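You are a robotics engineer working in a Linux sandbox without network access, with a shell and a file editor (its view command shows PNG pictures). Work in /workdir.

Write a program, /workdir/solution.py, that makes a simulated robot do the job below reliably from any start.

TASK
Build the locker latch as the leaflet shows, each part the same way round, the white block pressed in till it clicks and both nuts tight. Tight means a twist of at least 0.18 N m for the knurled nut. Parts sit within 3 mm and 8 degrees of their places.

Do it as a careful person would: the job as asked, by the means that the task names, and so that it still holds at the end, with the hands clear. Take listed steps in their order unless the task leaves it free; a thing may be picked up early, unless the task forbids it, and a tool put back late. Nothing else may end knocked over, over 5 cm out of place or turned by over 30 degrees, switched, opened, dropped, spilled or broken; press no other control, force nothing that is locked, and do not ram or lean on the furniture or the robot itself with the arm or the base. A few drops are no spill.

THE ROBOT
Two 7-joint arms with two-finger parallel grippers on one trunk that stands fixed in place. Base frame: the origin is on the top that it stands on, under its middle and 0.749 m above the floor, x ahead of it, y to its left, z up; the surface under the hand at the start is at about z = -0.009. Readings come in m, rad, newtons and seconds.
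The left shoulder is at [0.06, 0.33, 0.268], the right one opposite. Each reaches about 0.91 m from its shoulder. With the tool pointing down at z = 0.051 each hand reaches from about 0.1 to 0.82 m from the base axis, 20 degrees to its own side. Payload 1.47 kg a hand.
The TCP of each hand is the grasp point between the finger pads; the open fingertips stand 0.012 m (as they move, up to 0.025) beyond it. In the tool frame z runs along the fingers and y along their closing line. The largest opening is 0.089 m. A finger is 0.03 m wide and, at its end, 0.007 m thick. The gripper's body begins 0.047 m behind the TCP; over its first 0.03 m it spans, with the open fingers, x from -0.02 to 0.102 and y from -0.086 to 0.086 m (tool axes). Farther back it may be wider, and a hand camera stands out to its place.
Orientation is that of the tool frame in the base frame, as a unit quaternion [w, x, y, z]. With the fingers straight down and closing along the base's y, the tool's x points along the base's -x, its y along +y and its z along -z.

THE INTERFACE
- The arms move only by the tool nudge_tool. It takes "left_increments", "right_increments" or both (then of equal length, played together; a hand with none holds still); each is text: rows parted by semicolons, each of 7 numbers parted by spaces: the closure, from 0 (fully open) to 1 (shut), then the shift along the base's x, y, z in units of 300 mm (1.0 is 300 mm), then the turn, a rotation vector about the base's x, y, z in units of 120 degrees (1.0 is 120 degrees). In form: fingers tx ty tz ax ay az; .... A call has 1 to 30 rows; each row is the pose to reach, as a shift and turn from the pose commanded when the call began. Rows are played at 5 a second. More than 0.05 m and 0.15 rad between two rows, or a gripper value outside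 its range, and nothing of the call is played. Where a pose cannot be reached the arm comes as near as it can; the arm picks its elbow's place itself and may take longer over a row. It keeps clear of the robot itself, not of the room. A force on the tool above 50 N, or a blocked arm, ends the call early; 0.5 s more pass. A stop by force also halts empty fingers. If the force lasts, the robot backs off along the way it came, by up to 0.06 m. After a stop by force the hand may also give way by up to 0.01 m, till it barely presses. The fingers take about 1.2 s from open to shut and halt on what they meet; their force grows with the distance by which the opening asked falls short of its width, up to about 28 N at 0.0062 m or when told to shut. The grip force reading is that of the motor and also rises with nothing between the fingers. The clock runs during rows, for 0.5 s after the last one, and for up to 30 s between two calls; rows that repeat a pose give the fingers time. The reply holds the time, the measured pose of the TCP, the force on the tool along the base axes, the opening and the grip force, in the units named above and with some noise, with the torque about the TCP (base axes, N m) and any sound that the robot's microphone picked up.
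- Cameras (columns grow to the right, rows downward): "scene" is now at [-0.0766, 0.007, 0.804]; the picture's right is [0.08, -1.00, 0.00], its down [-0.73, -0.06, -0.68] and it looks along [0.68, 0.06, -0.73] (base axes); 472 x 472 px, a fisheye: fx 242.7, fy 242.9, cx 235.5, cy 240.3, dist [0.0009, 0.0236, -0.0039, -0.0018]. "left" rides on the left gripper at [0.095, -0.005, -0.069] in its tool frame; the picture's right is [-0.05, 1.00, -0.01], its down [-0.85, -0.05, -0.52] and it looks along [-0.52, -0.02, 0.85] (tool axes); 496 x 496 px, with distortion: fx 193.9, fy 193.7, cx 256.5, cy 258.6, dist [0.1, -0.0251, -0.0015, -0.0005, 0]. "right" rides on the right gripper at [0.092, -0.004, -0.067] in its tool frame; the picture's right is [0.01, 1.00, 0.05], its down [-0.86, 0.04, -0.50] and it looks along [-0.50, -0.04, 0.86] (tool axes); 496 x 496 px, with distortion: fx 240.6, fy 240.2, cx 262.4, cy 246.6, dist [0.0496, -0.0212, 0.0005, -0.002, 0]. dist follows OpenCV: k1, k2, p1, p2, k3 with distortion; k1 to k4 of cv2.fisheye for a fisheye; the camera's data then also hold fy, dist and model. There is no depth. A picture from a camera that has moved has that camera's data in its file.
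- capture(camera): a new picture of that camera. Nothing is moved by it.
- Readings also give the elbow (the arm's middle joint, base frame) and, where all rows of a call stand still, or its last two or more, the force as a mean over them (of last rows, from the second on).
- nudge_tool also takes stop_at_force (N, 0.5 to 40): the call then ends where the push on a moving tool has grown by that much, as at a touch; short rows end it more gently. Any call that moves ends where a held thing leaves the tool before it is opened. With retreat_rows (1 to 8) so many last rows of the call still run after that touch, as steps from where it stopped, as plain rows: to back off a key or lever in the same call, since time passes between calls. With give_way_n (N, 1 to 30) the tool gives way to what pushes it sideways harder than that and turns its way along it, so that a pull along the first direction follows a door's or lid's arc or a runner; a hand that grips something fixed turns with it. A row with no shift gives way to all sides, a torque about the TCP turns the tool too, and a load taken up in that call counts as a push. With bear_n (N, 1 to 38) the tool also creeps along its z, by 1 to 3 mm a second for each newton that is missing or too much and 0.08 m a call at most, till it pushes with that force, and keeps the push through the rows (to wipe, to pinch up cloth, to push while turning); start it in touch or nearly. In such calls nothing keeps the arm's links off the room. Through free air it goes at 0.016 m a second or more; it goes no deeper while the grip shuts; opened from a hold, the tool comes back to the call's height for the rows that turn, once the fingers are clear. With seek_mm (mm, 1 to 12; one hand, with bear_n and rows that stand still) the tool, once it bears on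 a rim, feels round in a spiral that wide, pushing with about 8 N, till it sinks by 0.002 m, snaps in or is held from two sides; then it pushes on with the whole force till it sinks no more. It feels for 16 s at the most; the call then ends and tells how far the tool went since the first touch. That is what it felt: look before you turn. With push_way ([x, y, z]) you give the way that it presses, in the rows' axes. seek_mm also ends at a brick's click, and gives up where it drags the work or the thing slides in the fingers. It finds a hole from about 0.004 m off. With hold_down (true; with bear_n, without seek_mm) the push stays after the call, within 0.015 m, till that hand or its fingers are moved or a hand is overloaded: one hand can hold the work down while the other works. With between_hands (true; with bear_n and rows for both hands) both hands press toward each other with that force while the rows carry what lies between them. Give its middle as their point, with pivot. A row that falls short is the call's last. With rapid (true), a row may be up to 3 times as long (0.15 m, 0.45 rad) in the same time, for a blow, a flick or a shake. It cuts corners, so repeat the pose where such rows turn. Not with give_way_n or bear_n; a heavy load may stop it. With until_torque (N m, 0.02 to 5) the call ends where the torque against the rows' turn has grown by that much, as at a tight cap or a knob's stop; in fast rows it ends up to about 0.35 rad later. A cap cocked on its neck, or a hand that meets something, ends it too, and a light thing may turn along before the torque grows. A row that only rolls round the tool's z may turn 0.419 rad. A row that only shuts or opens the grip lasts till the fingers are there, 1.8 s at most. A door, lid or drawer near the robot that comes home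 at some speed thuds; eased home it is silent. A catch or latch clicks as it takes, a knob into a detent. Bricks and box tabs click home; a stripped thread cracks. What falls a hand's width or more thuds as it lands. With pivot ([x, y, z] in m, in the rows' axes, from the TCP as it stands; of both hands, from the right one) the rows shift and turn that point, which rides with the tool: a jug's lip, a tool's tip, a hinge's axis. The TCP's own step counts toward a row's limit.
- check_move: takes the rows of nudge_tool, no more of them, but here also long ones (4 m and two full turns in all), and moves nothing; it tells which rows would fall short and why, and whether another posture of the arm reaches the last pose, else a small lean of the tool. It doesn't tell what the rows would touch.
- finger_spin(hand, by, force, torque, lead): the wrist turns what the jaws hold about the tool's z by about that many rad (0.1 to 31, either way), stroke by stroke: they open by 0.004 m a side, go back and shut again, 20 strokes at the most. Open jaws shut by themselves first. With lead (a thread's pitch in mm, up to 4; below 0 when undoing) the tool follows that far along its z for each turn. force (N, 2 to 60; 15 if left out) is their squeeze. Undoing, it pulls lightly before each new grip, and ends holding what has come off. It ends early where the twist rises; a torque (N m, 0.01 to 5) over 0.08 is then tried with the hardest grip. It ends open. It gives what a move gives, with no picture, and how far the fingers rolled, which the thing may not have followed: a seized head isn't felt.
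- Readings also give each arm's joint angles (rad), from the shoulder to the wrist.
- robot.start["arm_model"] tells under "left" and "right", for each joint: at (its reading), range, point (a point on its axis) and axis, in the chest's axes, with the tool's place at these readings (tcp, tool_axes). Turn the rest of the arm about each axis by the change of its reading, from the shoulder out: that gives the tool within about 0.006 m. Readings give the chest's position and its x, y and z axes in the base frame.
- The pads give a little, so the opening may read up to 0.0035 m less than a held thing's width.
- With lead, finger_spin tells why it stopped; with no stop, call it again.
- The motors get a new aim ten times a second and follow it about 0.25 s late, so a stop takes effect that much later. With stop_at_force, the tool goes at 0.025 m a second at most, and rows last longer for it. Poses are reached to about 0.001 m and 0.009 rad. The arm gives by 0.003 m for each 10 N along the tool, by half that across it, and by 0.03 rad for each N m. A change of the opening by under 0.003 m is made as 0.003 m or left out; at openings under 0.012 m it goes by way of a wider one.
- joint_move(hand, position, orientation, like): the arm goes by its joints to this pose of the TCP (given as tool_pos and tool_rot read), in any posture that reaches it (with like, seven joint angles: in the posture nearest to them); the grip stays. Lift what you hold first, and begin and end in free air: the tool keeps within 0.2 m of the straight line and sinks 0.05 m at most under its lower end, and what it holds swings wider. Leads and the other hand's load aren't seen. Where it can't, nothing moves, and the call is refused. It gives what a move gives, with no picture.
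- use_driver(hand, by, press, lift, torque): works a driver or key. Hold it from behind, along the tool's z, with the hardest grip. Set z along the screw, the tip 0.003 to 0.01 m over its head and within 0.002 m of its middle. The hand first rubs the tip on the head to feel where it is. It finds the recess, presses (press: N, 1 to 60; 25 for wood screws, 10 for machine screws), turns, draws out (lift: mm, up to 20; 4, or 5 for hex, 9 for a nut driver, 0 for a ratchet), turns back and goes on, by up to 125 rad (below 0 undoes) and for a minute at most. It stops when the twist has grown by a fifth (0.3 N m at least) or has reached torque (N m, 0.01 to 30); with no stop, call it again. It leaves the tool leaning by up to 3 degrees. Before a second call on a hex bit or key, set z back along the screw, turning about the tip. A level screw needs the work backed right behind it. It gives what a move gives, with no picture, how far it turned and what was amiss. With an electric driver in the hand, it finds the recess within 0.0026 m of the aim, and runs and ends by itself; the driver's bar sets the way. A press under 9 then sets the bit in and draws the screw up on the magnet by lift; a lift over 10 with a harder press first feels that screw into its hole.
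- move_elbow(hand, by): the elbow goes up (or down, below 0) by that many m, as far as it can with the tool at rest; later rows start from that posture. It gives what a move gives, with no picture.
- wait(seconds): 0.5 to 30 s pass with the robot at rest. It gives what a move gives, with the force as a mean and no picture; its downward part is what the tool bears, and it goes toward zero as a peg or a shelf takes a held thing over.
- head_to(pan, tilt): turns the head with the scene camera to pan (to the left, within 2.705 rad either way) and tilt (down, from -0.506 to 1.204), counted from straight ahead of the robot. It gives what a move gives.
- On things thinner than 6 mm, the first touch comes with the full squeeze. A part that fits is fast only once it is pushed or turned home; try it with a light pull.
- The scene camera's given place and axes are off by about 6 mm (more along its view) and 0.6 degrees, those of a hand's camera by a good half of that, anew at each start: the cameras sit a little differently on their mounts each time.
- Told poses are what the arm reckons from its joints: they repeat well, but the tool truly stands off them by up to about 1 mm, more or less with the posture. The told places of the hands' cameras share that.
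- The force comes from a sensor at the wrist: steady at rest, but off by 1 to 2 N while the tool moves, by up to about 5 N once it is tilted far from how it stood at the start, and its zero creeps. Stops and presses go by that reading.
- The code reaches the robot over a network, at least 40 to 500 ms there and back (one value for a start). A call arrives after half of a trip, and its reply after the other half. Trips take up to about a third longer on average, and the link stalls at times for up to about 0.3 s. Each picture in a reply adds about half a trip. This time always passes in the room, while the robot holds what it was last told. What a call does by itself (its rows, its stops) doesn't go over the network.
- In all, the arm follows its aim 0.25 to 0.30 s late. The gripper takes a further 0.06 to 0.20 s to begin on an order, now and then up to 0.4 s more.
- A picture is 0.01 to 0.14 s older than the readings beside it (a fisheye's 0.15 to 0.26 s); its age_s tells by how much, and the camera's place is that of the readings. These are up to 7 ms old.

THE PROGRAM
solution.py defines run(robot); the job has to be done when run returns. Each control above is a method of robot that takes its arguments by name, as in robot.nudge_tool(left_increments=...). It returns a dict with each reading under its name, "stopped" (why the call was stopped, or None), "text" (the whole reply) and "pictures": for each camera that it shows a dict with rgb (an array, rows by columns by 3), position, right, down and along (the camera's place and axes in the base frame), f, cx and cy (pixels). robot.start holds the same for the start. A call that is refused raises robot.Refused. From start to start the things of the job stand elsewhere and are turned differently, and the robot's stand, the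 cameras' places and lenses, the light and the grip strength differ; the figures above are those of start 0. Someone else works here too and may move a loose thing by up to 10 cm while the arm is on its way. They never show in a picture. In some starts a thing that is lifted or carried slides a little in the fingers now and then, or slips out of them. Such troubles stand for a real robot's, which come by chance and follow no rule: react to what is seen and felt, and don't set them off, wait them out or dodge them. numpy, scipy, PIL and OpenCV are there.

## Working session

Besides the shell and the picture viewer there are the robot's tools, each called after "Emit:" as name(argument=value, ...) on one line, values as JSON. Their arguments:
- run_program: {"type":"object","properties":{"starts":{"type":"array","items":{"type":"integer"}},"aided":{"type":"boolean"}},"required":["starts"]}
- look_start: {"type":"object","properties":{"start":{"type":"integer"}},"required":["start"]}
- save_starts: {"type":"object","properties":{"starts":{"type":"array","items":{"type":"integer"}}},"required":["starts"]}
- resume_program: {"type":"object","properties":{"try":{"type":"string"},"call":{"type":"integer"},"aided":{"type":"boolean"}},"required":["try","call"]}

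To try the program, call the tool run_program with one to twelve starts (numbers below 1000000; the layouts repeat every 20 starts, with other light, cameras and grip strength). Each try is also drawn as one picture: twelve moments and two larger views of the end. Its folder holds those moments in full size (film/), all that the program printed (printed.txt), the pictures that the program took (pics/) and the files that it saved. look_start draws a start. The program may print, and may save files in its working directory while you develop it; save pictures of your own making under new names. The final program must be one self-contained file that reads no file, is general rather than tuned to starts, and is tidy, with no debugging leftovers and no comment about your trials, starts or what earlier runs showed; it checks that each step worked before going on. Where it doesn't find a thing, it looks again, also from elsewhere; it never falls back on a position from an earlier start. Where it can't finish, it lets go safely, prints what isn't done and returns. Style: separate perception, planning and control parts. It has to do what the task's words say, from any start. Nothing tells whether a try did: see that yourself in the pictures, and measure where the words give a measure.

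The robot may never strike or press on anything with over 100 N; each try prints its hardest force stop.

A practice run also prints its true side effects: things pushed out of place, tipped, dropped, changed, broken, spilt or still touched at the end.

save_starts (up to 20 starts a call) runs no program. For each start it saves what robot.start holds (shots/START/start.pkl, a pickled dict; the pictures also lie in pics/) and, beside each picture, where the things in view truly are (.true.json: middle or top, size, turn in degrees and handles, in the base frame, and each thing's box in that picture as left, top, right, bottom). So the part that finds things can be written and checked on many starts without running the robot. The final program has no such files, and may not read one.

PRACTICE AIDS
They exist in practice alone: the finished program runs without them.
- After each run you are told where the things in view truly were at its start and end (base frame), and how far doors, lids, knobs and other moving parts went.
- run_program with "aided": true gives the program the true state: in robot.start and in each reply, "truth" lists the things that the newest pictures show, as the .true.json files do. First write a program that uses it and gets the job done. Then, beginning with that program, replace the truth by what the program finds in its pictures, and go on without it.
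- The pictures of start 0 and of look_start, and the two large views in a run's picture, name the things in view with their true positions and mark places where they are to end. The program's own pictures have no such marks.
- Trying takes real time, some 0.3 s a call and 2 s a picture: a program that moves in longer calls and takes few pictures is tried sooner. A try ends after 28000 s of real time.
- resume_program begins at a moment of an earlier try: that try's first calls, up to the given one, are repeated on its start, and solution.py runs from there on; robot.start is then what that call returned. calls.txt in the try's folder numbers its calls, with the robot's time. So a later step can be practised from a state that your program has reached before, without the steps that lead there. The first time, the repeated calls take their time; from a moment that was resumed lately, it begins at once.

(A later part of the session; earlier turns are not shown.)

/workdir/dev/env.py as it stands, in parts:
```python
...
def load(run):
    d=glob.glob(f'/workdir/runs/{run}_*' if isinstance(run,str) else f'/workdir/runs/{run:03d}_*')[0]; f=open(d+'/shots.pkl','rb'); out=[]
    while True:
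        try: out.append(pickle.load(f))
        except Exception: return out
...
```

```bash
cd /workdir && cat src/i_control.py dev/collect.py dev/devhead.py dev/build.py dev/env.py dev/t_plan.py dev/t_find.py dev/both.sh
```

```text
# =============================================================================
# Control: the arms
# =============================================================================

WIDEST = 0.089


class Setback(Exception):
    """A step didn't go as planned."""


class Rig:
    """The robot with its latest readings."""

    def __init__(self, robot, scene):
        self.robot, self.scene, self.state = robot, scene, dict(robot.start)
        chest = Pose(np.array(self.state["chest axes"]).T, self.state["chest position"])
        self.arms = [Arm(self, hand, Linkage(self.state["arm_model"][hand], chest)) for hand in HANDS]
        self.mounts = {camera: np.zeros(6) for camera in (*HANDS, "scene")}

    def call(self, control, **arguments):
        try:
            reply = getattr(self.robot, control)(**arguments)
        except self.robot.Refused as refusal:
            note("refused", control, refusal)  # DEV
            raise Setback(f"{control} was refused: {refusal}") from refusal
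        self.state.update(reply)
        trace(control, arguments, reply)  # DEV
        return reply

    def look(self, camera):
        """A new view, with the robot's own arms marked as hidden."""
        picture = self.call("capture", camera=camera)["pictures"][camera]
        keep(camera, picture, self.state)  # DEV
        hulls = [hull for body in ROBOT_STAND for hull in body.hulls()]
        for arm in self.arms:
            own = gripper(arm.tool, arm.opening).hulls()
            hulls += own[2:] if arm.hand == camera else own
            hulls += [point + 0.085 * BALL for point in arm.linkage.limbs(arm.joints)
                      if norm(point - picture["position"]) > 0.25]
        return View(camera, picture, self.mounts[camera], hulls)


class Arm:
    """One arm with its gripper and camera."""

    def __init__(self, rig, hand, linkage):
        self.rig, self.hand, self.linkage = rig, hand, linkage
        self.side = np.sign(linkage.shoulder[1])
        self.closure, self.load = 0.0, None
        self.rest = Pose(tool_axes(-self.side * 70 * DEG), [0.30, self.side * 0.45, 0.32])

    @property
    def tool(self):
        w, x, y, z = self.rig.state[f"{self.hand}_tool_rot"]
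        return Pose(Rotation.from_quat([x, y, z, w]).as_matrix(), self.rig.state[f"{self.hand}_tool_pos"])

    @property
    def joints(self):
        return np.array(self.rig.state[f"{self.hand}_joint angles"])

    @property
    def opening(self):
        return self.rig.state[f"{self.hand}_opening"]

    @property
    def force(self):
        return np.array(self.rig.state[f"{self.hand}_force"])

    @property
    def space(self):
        return Space(self.linkage, self.rig.scene.obstacles(), self.opening, self.load)

    def look(self):
        return self.rig.look(self.hand)

    def rows(self, poses):
        tool, rows, last = self.tool, [], np.zeros(3)
        for pose in poses:
            shift, spin = np.split(tool.step_to(pose), 2)
            last = min((spin + 2 * np.pi * k * unit(spin) for k in (0, -1, 1)), key=lambda v: norm(v - last))
            rows.append(" ".join(f"{v:.6f}" for v in (self.closure, *shift / 0.3, *last / (120 * DEG))))
        return {f"{self.hand}_increments": ";".join(rows)}

    def nudge(self, poses, **options):
        return self.rig.call("nudge_tool", **self.rows(poses), **options)

    def can_reach(self, poses):
        """Asks the robot whether it can pass these poses from where it is."""
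        chosen = poses[::-(len(poses) // MOST_ROWS + 1)][::-1]
        return "fall short" not in self.rig.call("check_move", **self.rows(chosen))["text"]

    def play(self, poses):
        """Moves through free air along row poses and comes to rest."""
        poses = poses + poses[-1:]
        for chunk in np.array_split(np.arange(len(poses)), (len(poses) - 1) // int(np.pi / ROW_TURN) + 1):
            rows = [poses[i] for i in chunk]
            stopped = self.nudge(rows)["stopped"]
            miss = self.tool.step_to(rows[-1])
            if stopped or norm(miss[:3]) > 0.015 or norm(miss[3:]) > 0.06:
                raise Setback(f"the {self.hand} arm fell short: {stopped}")

    def glide(self, goal, step=0.02):
        self.play(track(self.tool, goal, step=step))

    def set_opening(self, width):
        self.closure = float(np.clip(1 - width / WIDEST, 0, 1))
        self.nudge([self.tool] * 2)

    def travel(self, goal, then=()):
        """Goes to a pose in free air, in a posture from which the poses `then` can be passed."""
        least, posture = self.linkage.best_posture(goal, then)
        if posture is None:
            raise Setback(f"the {self.hand} arm doesn't reach there")
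        for poses, reached in self.space.routes(self.tool, self.joints, goal):
            if self.linkage.effort(reached, then) < least + 0.6 and self.can_reach(poses):
                self.play(poses)
                note("   drift", self.joints - reached) if np.abs(self.joints - reached).max() > 0.3 else None  # DEV
                if self.linkage.effort(self.joints, then) < least + 1.0:
                    return
                break
        note("swing", self.hand, self.joints, posture)  # DEV
        self.swing(goal, posture)

    def swing(self, goal, posture):
        """Changes the posture by a joint move, well above the work."""
        space = self.space
        for height in (0.2, 0.28, 0.36):
            rise = track(self.tool, at_least(self.tool, height))
            above = at_least(goal, height)
            first = self.linkage.follow(self.joints, rise)
            last = self.linkage.follow(posture, track(self.linkage.place(posture)[0], above))
            if first and last and space.swing_clear(first[-1], last[-1]):
                if self.tool.pos[2] < height - 0.01:
                    self.play(rise)
                x, y, z, w = Rotation.from_matrix(above.rot).as_quat().tolist()
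                self.rig.call("joint_move", hand=self.hand, position=above.pos.tolist(),
                              orientation=[w, x, y, z], like=last[-1].tolist())
                self.glide(goal, ROW_SHIFT)
                return
        raise Setback(f"the {self.hand} arm has no clear way there")

    def park(self):
        if norm(self.tool.pos - self.rest.pos) > 0.02:
            self.travel(self.rest)
class FakeScene:
    def __init__(s,truth):
        T={t['name']:t for t in truth}; s.T=T
        L=T['leaflet']; z=L['foot_top_z'][0]
        leaf=Body(Shape([tiers('plain',(210,(-97,97),0),(210,(50,97),265))],8*MM),level_pose([*L['centre'][:2],z],L['yaw']*DEG),0.01)
        s.bodies=[leaf,*ROBOT_STAND,Body(Shape([box('plain',900,900,(-50,55))],0.2),Pose(pos=(0,0,z)))]
    def obstacles(s): return s.bodies
def eye_at(arm,eye,heading,tilt):
    rot=tool_axes(heading,tilt); return Pose(rot,eye-rot@[0.093,0,-0.068])
def run(robot):
    scene=FakeScene(robot.start['truth']); rig=Rig(robot,scene)
    for arm in sorted(rig.arms,key=lambda a:norm(a.tool.pos-a.rest.pos)): arm.park()
    rig.call('head_to',pan=0.0,tilt=1.1); rig.call('wait',seconds=0.5); tag('head'); c=spot_case(rig.look('scene')).pos
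    for arm in rig.arms:
        side=bearing(c-arm.linkage.shoulder)
        def visit(pose,t):
            pose=arm.space.lifted_clear(pose)
            try: arm.travel(pose); tag(t); arm.look(); note(t,arm.hand,pose.pos,arm.joints,arm.tool.step_to(pose)*1000)
            except Setback as e: note('SETBACK',t,pose.pos,e)
        for rel,tilts in ((-140,(8,0,-10)),(-85,(30,15,0)),(-30,(-10,0,15)),(25,(15,0)),(85,(30,15,0)),(140,(0,10,-10))):
            def st(tilt):
                h=side+arm.side*rel*DEG; lean=(30-tilt)*DEG
                return eye_at(arm,c+0.185*(flat(h)*np.sin(lean)+UP*np.cos(lean)),h,tilt*DEG)
            k=np.argmin([arm.linkage.best_posture(st(t))[0]+0.3*i+9*(arm.space.room(st(t))<0.012) for i,t in enumerate(tilts)])
            visit(st(tilts[k]),'calib')
        for r,az,rel,tilt in ((0.31,-62,-80,22),(0.48,-38,-100,15),(0.46,-12,-110,15),(0.30,-15,-100,20),(0.30,35,-100,20),(0.46,18,-110,18)):
            p=arm.linkage.shoulder+r*flat(arm.side*az*DEG); p[2]=0.17
            visit(Pose(tool_axes(arm.side*(az+rel)*DEG,tilt*DEG),p),'survey')
        if arm.hand=='right':
            L=scene.bodies[0].pose; visit(eye_at(arm,L([0,-0.19,0.27]),L.yaw-np.pi/2,-22*DEG),'leaflet')
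        arm.park()

import pickle as _pk, time as _time, traceback as _tb
_LOG = open("log.txt", "w"); _SHOTS = open("shots.pkl", "wb"); _ST = {"calls": 0, "shots": 0, "t": 0, "tag": "", "t0": _time.time()}
np.set_printoptions(precision=2, suppress=True, linewidth=200)
def note(*a):
    print("[%d c%d s%d r%d]" % (_ST["t"], _ST["calls"], _ST["shots"], _time.time() - _ST["t0"]), *[("%.4g" % x if isinstance(x, float) else x) for x in a], file=_LOG); _LOG.flush()
def tag(t): _ST["tag"] = t
def trace(control, arguments, reply):
    _ST["calls"] += 1; _ST["t"] = reply.get("t", _ST["t"])
    known = ("_tool_pos", "_tool_rot", "_force", "_wrist_torque", "_opening", "joint angles", "_elbow", "chest position", "chest axes", "head pan, tilt", "pictures", "truth", "text", "mean force", "tool's z of", "every row is in reach", "taken")
    extra = {k: v for k, v in reply.items() if k != "t" and not k.endswith(known) and v is not None}
    if extra or control not in ("nudge_tool", "capture", "check_move", "wait"):
        note("   >", control, {k: (np.round(v, 2) if isinstance(v, list) else v) for k, v in arguments.items() if "increments" not in k and k not in ("orientation", "like")}, str(extra).replace("the force on the tool changed by as much as was asked; the commanded pose now lies on the row's line, as far along as the tool got", "force")[:420])
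def keep(camera, picture, state):
    p = dict(picture); p["cam"] = camera; p["tag"] = _ST["tag"]; p["call"] = _ST["calls"]
    p["st"] = {k: v for k, v in state.items() if k not in ("pictures", "text")}
    _pk.dump(p, _SHOTS); _SHOTS.flush(); _ST["shots"] += 1
"""build.py [final] [extra files...]: concatenates src into solution.py"""
import sys,glob
args=sys.argv[1:]; final='final' in args
parts=[open(f).read() for f in sorted(glob.glob('/workdir/src/*.py'))]
if final: text=''.join(l for l in ''.join(parts).splitlines(True) if '# DEV' not in l)
else: text=parts[0]+open('/workdir/dev/devhead.py').read()+''.join(parts[1:])+''.join('\n\n'+open(a).read() for a in args)
compile(text,'solution.py','exec'); open('/workdir/solution.py','w').write(text); print(len(text.splitlines()),'lines')
import sys,pickle,glob,time,os,json
sys.path.insert(0,'/workdir/dev')
from mont import mont
def note(*a): print(*a)
def keep(*a,**k): pass
for _f in sorted(glob.glob('/workdir/src/*.py')): exec(compile(open(_f).read(),_f,'exec'))
np.set_printoptions(precision=2,suppress=True,linewidth=190)
def qpose(st,h):
    q=st[h+'_tool_rot']; return Pose(Rotation.from_quat(list(q[1:])+[q[0]]).as_matrix(),st[h+'_tool_pos'])
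def draw(v,bodies,k=2,gain=1.4,box=None):
    """picture with model edges; box=(cx,cy,half) crop"""
    if box is None: n=int(v.rgb.shape[0]*k); A=np.array([[k,0,(k-1)/2],[0,k,(k-1)/2]],float)
    else: n=k; k=n/(2*box[2]); A=np.array([[k,0,n/2-k*box[0]],[0,k,n/2-k*box[1]]])
    im=np.clip(cv2.warpAffine(np.float32(v.rgb),A,(n,n),flags=cv2.INTER_CUBIC)*gain,0,255).astype(np.uint8)
    for b in bodies:
        i,_=b.shape.visible_edges(b.pose.local(v.pose.pos)); w=b.pose(b.shape.points[i]); w=w[v.pose.local(w)[:,2]>0.005]
        for p in (v.project(w)*k+A[:,2]).clip(-100,5000): cv2.circle(im,(int(p[0]*16),int(p[1]*16)),10,(255,0,255),-1,cv2.LINE_AA,4)
    return im
def around(v,b,n=240,gain=1.4,more=(),pad=1.2):
    al=v.project(b.corners).clip(0,496); lo,hi=al.min(0),al.max(0); c=(lo+hi)/2
    return draw(v,[b,*more],n,gain,(c[0],c[1],(hi-lo).max()/2*pad+4))
def label(im,t,y=12):
    cv2.putText(im,t,(2,y),cv2.FONT_HERSHEY_SIMPLEX,0.42,(255,255,0),1,cv2.LINE_AA); return im
def load(run):
    d=glob.glob(f'/workdir/runs/{run}_*' if isinstance(run,str) else f'/workdir/runs/{run:03d}_*')[0]; f=open(d+'/shots.pkl','rb'); out=[]
    while True:
        try: out.append(pickle.load(f))
        except Exception: return out
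def trace(*a): pass
def tag(t): pass
class FakeRobot:
    """kinematic stand-in for dry runs"""
    class Refused(Exception): pass
    def __init__(s,n):
        s.start=pickle.load(open(f'/workdir/shots/{n}/start.pkl','rb')); s.start['truth']=[]
        for c in ('scene','left','right'):
            for t in json.load(open(f'/workdir/shots/{n}/pics/000_{c}.true.json'))['things']:
                if not any(u['name']==t['name'] and u['centre']==t['centre'] for u in s.start['truth']): s.start['truth'].append(t)
        s.st=dict(s.start); s.st['stopped']=None; s.st['text']=''; s.L={h:Linkage(s.start['arm_model'][h],Pose(pos=s.start['chest position'])) for h in HANDS}; s.jm=0
    def put(s,h,q):
        t=s.L[h].place(q)[0]; x,y,z,w=Rotation.from_matrix(t.rot).as_quat(); s.st.update({h+'_joint angles':list(q),h+'_tool_pos':list(t.pos),h+'_tool_rot':[w,x,y,z]})
    def nudge_tool(s,**k):
        h='left' if 'left_increments' in k else 'right'; R=np.array([r.split() for r in k[h+'_increments'].split(';')],float); t=qpose(s.st,h); assert len(R)<=30
        P=[t.stepped(r[1:]*np.repeat([.3,120*DEG],3)) for r in R]; q=np.array(s.st[h+'_joint angles'])
        for a,b in zip([t]+P,P):
            d=a.step_to(b); assert norm(d[:3])<=.05 and norm(d[3:])<=.15,d; q2=s.L[h].solve(q,b); q=q2 if q2 is not None else (print('IKFAIL',q,b.pos),q)[1]
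        s.put(h,q); s.st[h+'_opening']=(1-R[-1,0])*.089; s.st['t']+=len(R)*.2+.8; return s.st
    def joint_move(s,hand,position,orientation,like): s.put(hand,np.array(like)); s.st['t']+=5; s.jm+=1; return s.st
    def check_move(s,**k): return s.st
    capture=head_to=wait=check_move
def shots(d):
    f=open(d+'/shots.pkl','rb'); out=[]
    while True:
        try: out.append(pickle.load(f))
        except Exception: return out
DATA={int(d.split('start')[1]):d for d in ['/workdir/runs/011_start0','/workdir/runs/011_start1']+glob.glob('/workdir/runs/012_*')}
def truths(S):
    T=[]
    for p in S:
        for t in p['st'].get('truth') or []:
            if not any(u['name']==t['name'] and norm(np.subtract(u['centre'],t['centre']))<0.005 for u in T): T.append(t)
    return T
class Replay:
    class Refused(Exception): pass
    def __init__(s,S): s.S=S; s.start=dict(S[0]['st']); s.rig=Rig(s,None)
    def capture(s,camera): return dict(s.p['st'],pictures={camera:s.p})
    def view(s,i):
        s.p=s.S[i]; v=s.rig.look(s.p['cam']); v.tag=s.p['tag']; v.cam=s.p['cam']; v.i=i; return v
def calibrated(n):
    S=shots(DATA[n]); R=Replay(S); k,rot,pos,M=pickle.load(open('/workdir/dev/cal.pkl','rb'))[n]
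    for c in M: R.rig.mounts[c][:]=M[c]
    return [R.view(i) for i in range(len(S)) if S[i]['tag']!='leaflet'],k,Pose(rot,pos),truths(S)
def true_parts(n,k):
    br,bp,res=pickle.load(open('/workdir/dev/true.pkl','rb'))[n]; kit={q.name:q.scaled(k) for q in KIT}
    return Pose(br,bp),[(kit[a],Pose(r,p),t) for a,r,p,t in res]
exec(open('/workdir/dev/env.py').read())
cv2.setNumThreads(1)
def note(*a): pass
def tl(t): return '%d/%d/%d'%(heading_of(t)/DEG,np.arcsin(t.rot[2,0])/DEG,np.arcsin(t.rot[2,1])/DEG)
for n in map(int,sys.argv[2:]):
    f=f'/workdir/dev/sc{n}.pkl'
    if not os.path.exists(f):
        V,k,C,T=calibrated(n)
        sc=Scene(C); sc.find_leaflet(V[:1],(.2,.06),6*MM,.03); sc.measure(V,k,C); sc.find_leaflet(V[1:],(.02,.02),4*MM,.006)
        for v in V: sc.read(v)
        sc.find_basket(V); sc.find_parts(V[1:]); pickle.dump(sc,open(f,'wb'))
    sc=pickle.load(open(f,'rb')); R=FakeRobot(n); busy=None; tools={h:qpose(R.st,h) for h in HANDS}; out=[]
    for q in sc.kinds:
        for seat in range(len(q.seats)):
            part=sc.loose(q)[0]; line=''
            for step in range(3 if part.pose else 0):
                t=time.time(); P=Planner(sc,part,{h:Space(R.L[h],sc.obstacles(),.05) for h in HANDS},tools,busy)
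                m=P.to_seat(seat); direct=m is not None; m=m or P.to_free_spot()
                if not m: line+=' NONE %.0fs'%(time.time()-t); break
                busy=m.hand; tools[busy]=m.place@m.hold
                line+=' [%s %s c%.1f w%.0f %s>%s tip%s %.0fs]'%('seat' if direct else 'FREE',m.hand[0],m.cost,m.width*1000,tl(m.pick@m.hold),tl(m.place@m.hold),(m.hold([0,0,finger_reach(m.width)])*1000).round(),time.time()-t)
                if direct: break
                up=max(q.rests,key=lambda r:r@m.place.rot[2]); part.pose=q.resting(up,m.place.yaw,np.r_[m.place(q.shape.middle)[:2],sc.board.pose.pos[2]])
            if n==0 or not part.pose or 'FREE' in line or 'NONE' in line or m.cost>2 or time.time()-t>6: print(n,q.name,line,flush=True)
            part.pose,part.seat=sc.seat_pose(q,seat),seat
exec(open('/workdir/dev/env.py').read())
cv2.setNumThreads(1)
LOG=[]
def note(*a): LOG.append(a)
ims=[]
for n in map(int,sys.argv[2:]):
    V,k,C,T=calibrated(n); B,P=true_parts(n,k); TT={u['name']:u for u in T}; LOG.clear()
    sc=Scene(C); sc.find_leaflet(V[:1],(.2,.06),6*MM,.03); sc.measure(V,k,C); sc.find_leaflet(V[1:],(.02,.02),4*MM,.006)
    for v in V: sc.read(v)
    t=time.time(); sc.find_basket(V); b=TT['returns basket']; t1=time.time(); sc.find_parts(V[1:])
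    print(n,'basket err',(B.rot.T@(sc.basket.pose.pos-b['centre'])*1000)[:2],round(sc.basket.pose.yaw/DEG-b['yaw'],1),round((sc.basket.shape.size[0]-b['size'][0])*500,1),[round(float(a[-1]),2) for a in LOG if a[0]=='basket'],'times %.1f %.1f'%(t1-t,time.time()-t1))
    for q in KIT:
        sco=[round(float(a[3]),2) for a in LOG if len(a)==5 and isinstance(a[1],str) and a[1]==q.name]; r=[]
        for q2,p,tl in P:
            if q2.name!=q.name: continue
            c=[(norm(p(q2.shape.middle)-x.body.middle),x) for x in sc.parts if x.kind.name==q.name and x.pose]
            if not c: r.append('MISSING'); continue
            d,x=min(c,key=lambda a:a[0]); a=q2.turn_between(p,x.pose)/DEG if q.turns<5 else angle_between(p.rot[:,2],x.pose.rot[:,2])/DEG
            if q.name in('spacer','knurled nut'): a=min(a,180-a)
            if d>2.5*MM or a>4 or 5<tl<85:
                r.append('err %.1f %.0f tilt %d/%d'%(d*1000,a,angle_between(x.pose.rot[:,2],UP)/DEG,tl))
                for v in sc.open_views(V[1:],x.body.middle,0.02,2): ims.append(label(around(v,x.body,200,1.6,pad=1.6),f'{n} {q.name}'))
        lead=[round(float(a[4]),2) for a in LOG if len(a)==5 and isinstance(a[1],str) and a[1]==q.name and a[3]>.55]
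        if r or min(lead+[1])<0.05 or (sorted(sco)[::-1]+[0,0])[len(q.seats)-1]<1.0 or (sorted(sco)[::-1]+[0,0,0])[len(q.seats)]>0.55: print('    ',q.name,[(i,x) for i,x in enumerate(sco) if x>.4],lead,r)
    for a in LOG:
        if len(a)==5 and isinstance(a[1],str) and a[3]>0.7 and min(norm((p(q2.shape.middle)*1000-a[2])[:2]) for q2,p,_ in P)>25:
            q=[x.kind for x in sc.parts if x.kind.name==a[1]][0]; s_,p,_=sc.recognise_at(V[1:],q,a[2]/1000); b=Body(q.shape,p)
            for v in sc.open_views(V[1:],b.middle,0.02,1): ims.append(label(around(v,b,200,1.6,pad=2.6),f'FALSE {n} {q.name[:6]} {s_:.2f}'))
if ims: mont(ims,f'/workdir/v/{sys.argv[1]}.png',8,1,False)
export OMP_NUM_THREADS=1 OPENBLAS_NUM_THREADS=1; python3 $1 a 0 1 2 3 4 5 8 > /tmp/o1 2>&1 & python3 $1 b 10 11 13 14 16 17 18 > /tmp/o2 2>&1; wait; cat /tmp/o1 /tmp/o2
python3 -c "
import cv2,numpy as np
cv2.imwrite('v/c.png',np.vstack([cv2.imread('v/a.png'),cv2.imread('v/b.png')]))"
```

View /workdir/start0/pics/000_right.png

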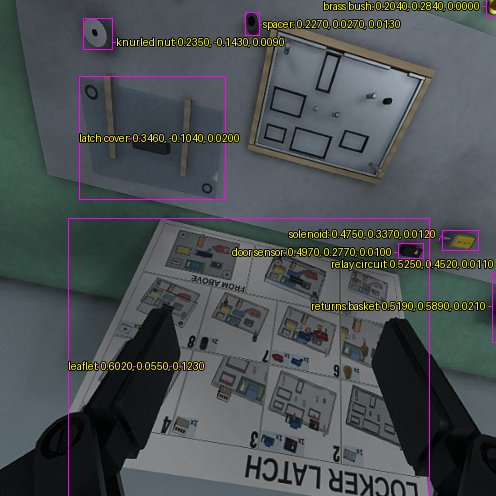

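```bash
cd /workdir && cat dev/t_cal.py; ls runs | head -80; ls v | wc -l; python3 -c "
import json
d=json.load(open('shots/0/pics/000_scene.true.json'))
for t in d['things']: print({k:v for k,v in t.items() if k!='box'})
" | cut -c1-330
```

```text
exec(open('/workdir/dev/env.py').read())
sup=[]
def note(*a):
    if 'case in' in a[0]: sup.append(a[-1])
    else: print('  ',*a[2:])
CAL={}
for n in sorted(DATA):
    S=shots(DATA[n]); R=Replay(S); t=time.time(); V=[R.view(i) for i in range(len(S)) if S[i]['tag'] in('head','calib','survey')]; sup.clear()
    rough=spot_case(V[0]); sg=[(v,p) for v in V[1:] if norm(v.pose.pos-rough.pos)<0.34 and v.sees(v.project(rough(CASE.corners))).mean()>0.5 for p in [case_in_view(v,rough)] if p]
    k,P=calibrate(sg); T={t['name']:t for t in truths(S)}; C=T['latch case']
    print(n,len(sg),'sup %.2f %.2f'%(min(sup),max(sup)),'scale err %.4f'%(k-T['latch kit board']['size'][0]/.78),(P.pos-[*C['centre'][:2],C['foot_top_z'][0]])*1000,round(P.yaw/DEG-C['yaw'],1),round(time.time()-t),len(truths(S)))
    CAL[n]=(k,P.rot,P.pos,R.rig.mounts)
pickle.dump(CAL,open('/workdir/dev/cal.pkl','wb'))
002_start2
003_start0
004_start4
006_start24
007_start24
008_start24
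009_start24
010_start0
010_start1
010_start2
010_start3
011_start0
011_start1
011_start16
012_start10
012_start11
012_start13
012_start14
012_start16
012_start17
012_start18
012_start2
012_start3
012_start4
012_start5
012_start8
013_start4
6
{'name': 'brass bush', 'centre': [0.204, 0.284, 0.0], 'size': [0.017, 0.017, 0.018], 'yaw': 74.0, 'tilt': 0, 'foot_top_z': [-0.009, 0.009]}
{'name': 'brass bush', 'centre': [0.285, 0.428, 0.011], 'size': [0.017, 0.017, 0.018], 'yaw': -47.0, 'tilt': 0, 'foot_top_z': [0.002, 0.02]}
{'name': 'latch claw', 'centre': [0.1, 0.043, -0.003], 'size': [0.052, 0.026, 0.012], 'yaw': 131.0, 'tilt': 0, 'foot_top_z': [-0.009, 0.002]}
{'name': 'latch pawl', 'centre': [0.403, 0.462, 0.008], 'size': [0.044, 0.031, 0.012], 'yaw': 176.0, 'tilt': 0, 'foot_top_z': [0.002, 0.014]}
{'name': 'solenoid', 'centre': [0.475, 0.337, 0.012], 'size': [0.043, 0.019, 0.019], 'yaw': 82.0, 'tilt': 0, 'foot_top_z': [0.002, 0.021]}
{'name': 'door sensor', 'centre': [0.497, 0.277, 0.01], 'size': [0.027, 0.018, 0.015], 'yaw': -97.0, 'tilt': 0, 'foot_top_z': [0.002, 0.017]}
{'name': 'door ejector', 'centre': [0.212, 0.345, -0.002], 'size': [0.011, 0.04, 0.015], 'yaw': 89.0, 'tilt': 0, 'foot_top_z': [-0.009, 0.006]}
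{'name': 'relay circuit', 'centre': [0.525, 0.452, 0.011], 'size': [0.044, 0.023, 0.018], 'yaw': -5.0, 'tilt': 0, 'foot_top_z': [0.002, 0.02]}
{'name': 'spacer', 'centre': [0.227, 0.027, 0.013], 'size': [0.013, 0.013, 0.022], 'yaw': 116.0, 'tilt': 0, 'foot_top_z': [0.002, 0.024]}
{'name': 'latch cover', 'centre': [0.346, -0.104, 0.02], 'size': [0.172, 0.115, 0.021], 'yaw': 79.0, 'tilt': 0, 'foot_top_z': [0.01, 0.031]}
{'name': 'terminal block', 'centre': [0.047, 0.08, -0.003], 'size': [0.021, 0.012, 0.018], 'yaw': 94.0, 'tilt': 90, 'foot_top_z': [-0.009, 0.003]}
{'name': 'knurled nut', 'centre': [0.114, -0.09, -0.002], 'size': [0.025, 0.025, 0.014], 'yaw': 55.0, 'tilt': 0, 'foot_top_z': [-0.009, 0.005]}
{'name': 'knurled nut', 'centre': [0.235, -0.143, 0.009], 'size': [0.025, 0.025, 0.014], 'yaw': 81.0, 'tilt': 0, 'foot_top_z': [0.002, 0.017]}
{'name': 'red t-shirt', 'centre': [0.512, 0.599, 0.027], 'corners': [[0.407, 0.629, 0.002], [0.54, 0.499, 0.003], [0.633, 0.559, -0.004], [0.439, 0.687, 0.0]], 'top_z': 0.107, 'own_corners': [[0.448, 0.621, -0.004], [0.506, 0.6, -0.004], [0.525, 0.503, -0.002], [0.471, 0.673, -0.005]], 'lies_open': 0.19, 'neck': [0.606, 0.552, -
{'name': 'leaflet', 'centre': [0.602, 0.055, 0.123], 'size': [0.42, 0.193, 0.265], 'yaw': -103.0, 'tilt': 0, 'foot_top_z': [-0.009, 0.256]}
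{'name': 'returns basket', 'centre': [0.519, 0.589, 0.021], 'size': [0.175, 0.294, 0.06], 'yaw': -103.0, 'tilt': 0, 'foot_top_z': [-0.009, 0.051]}
```

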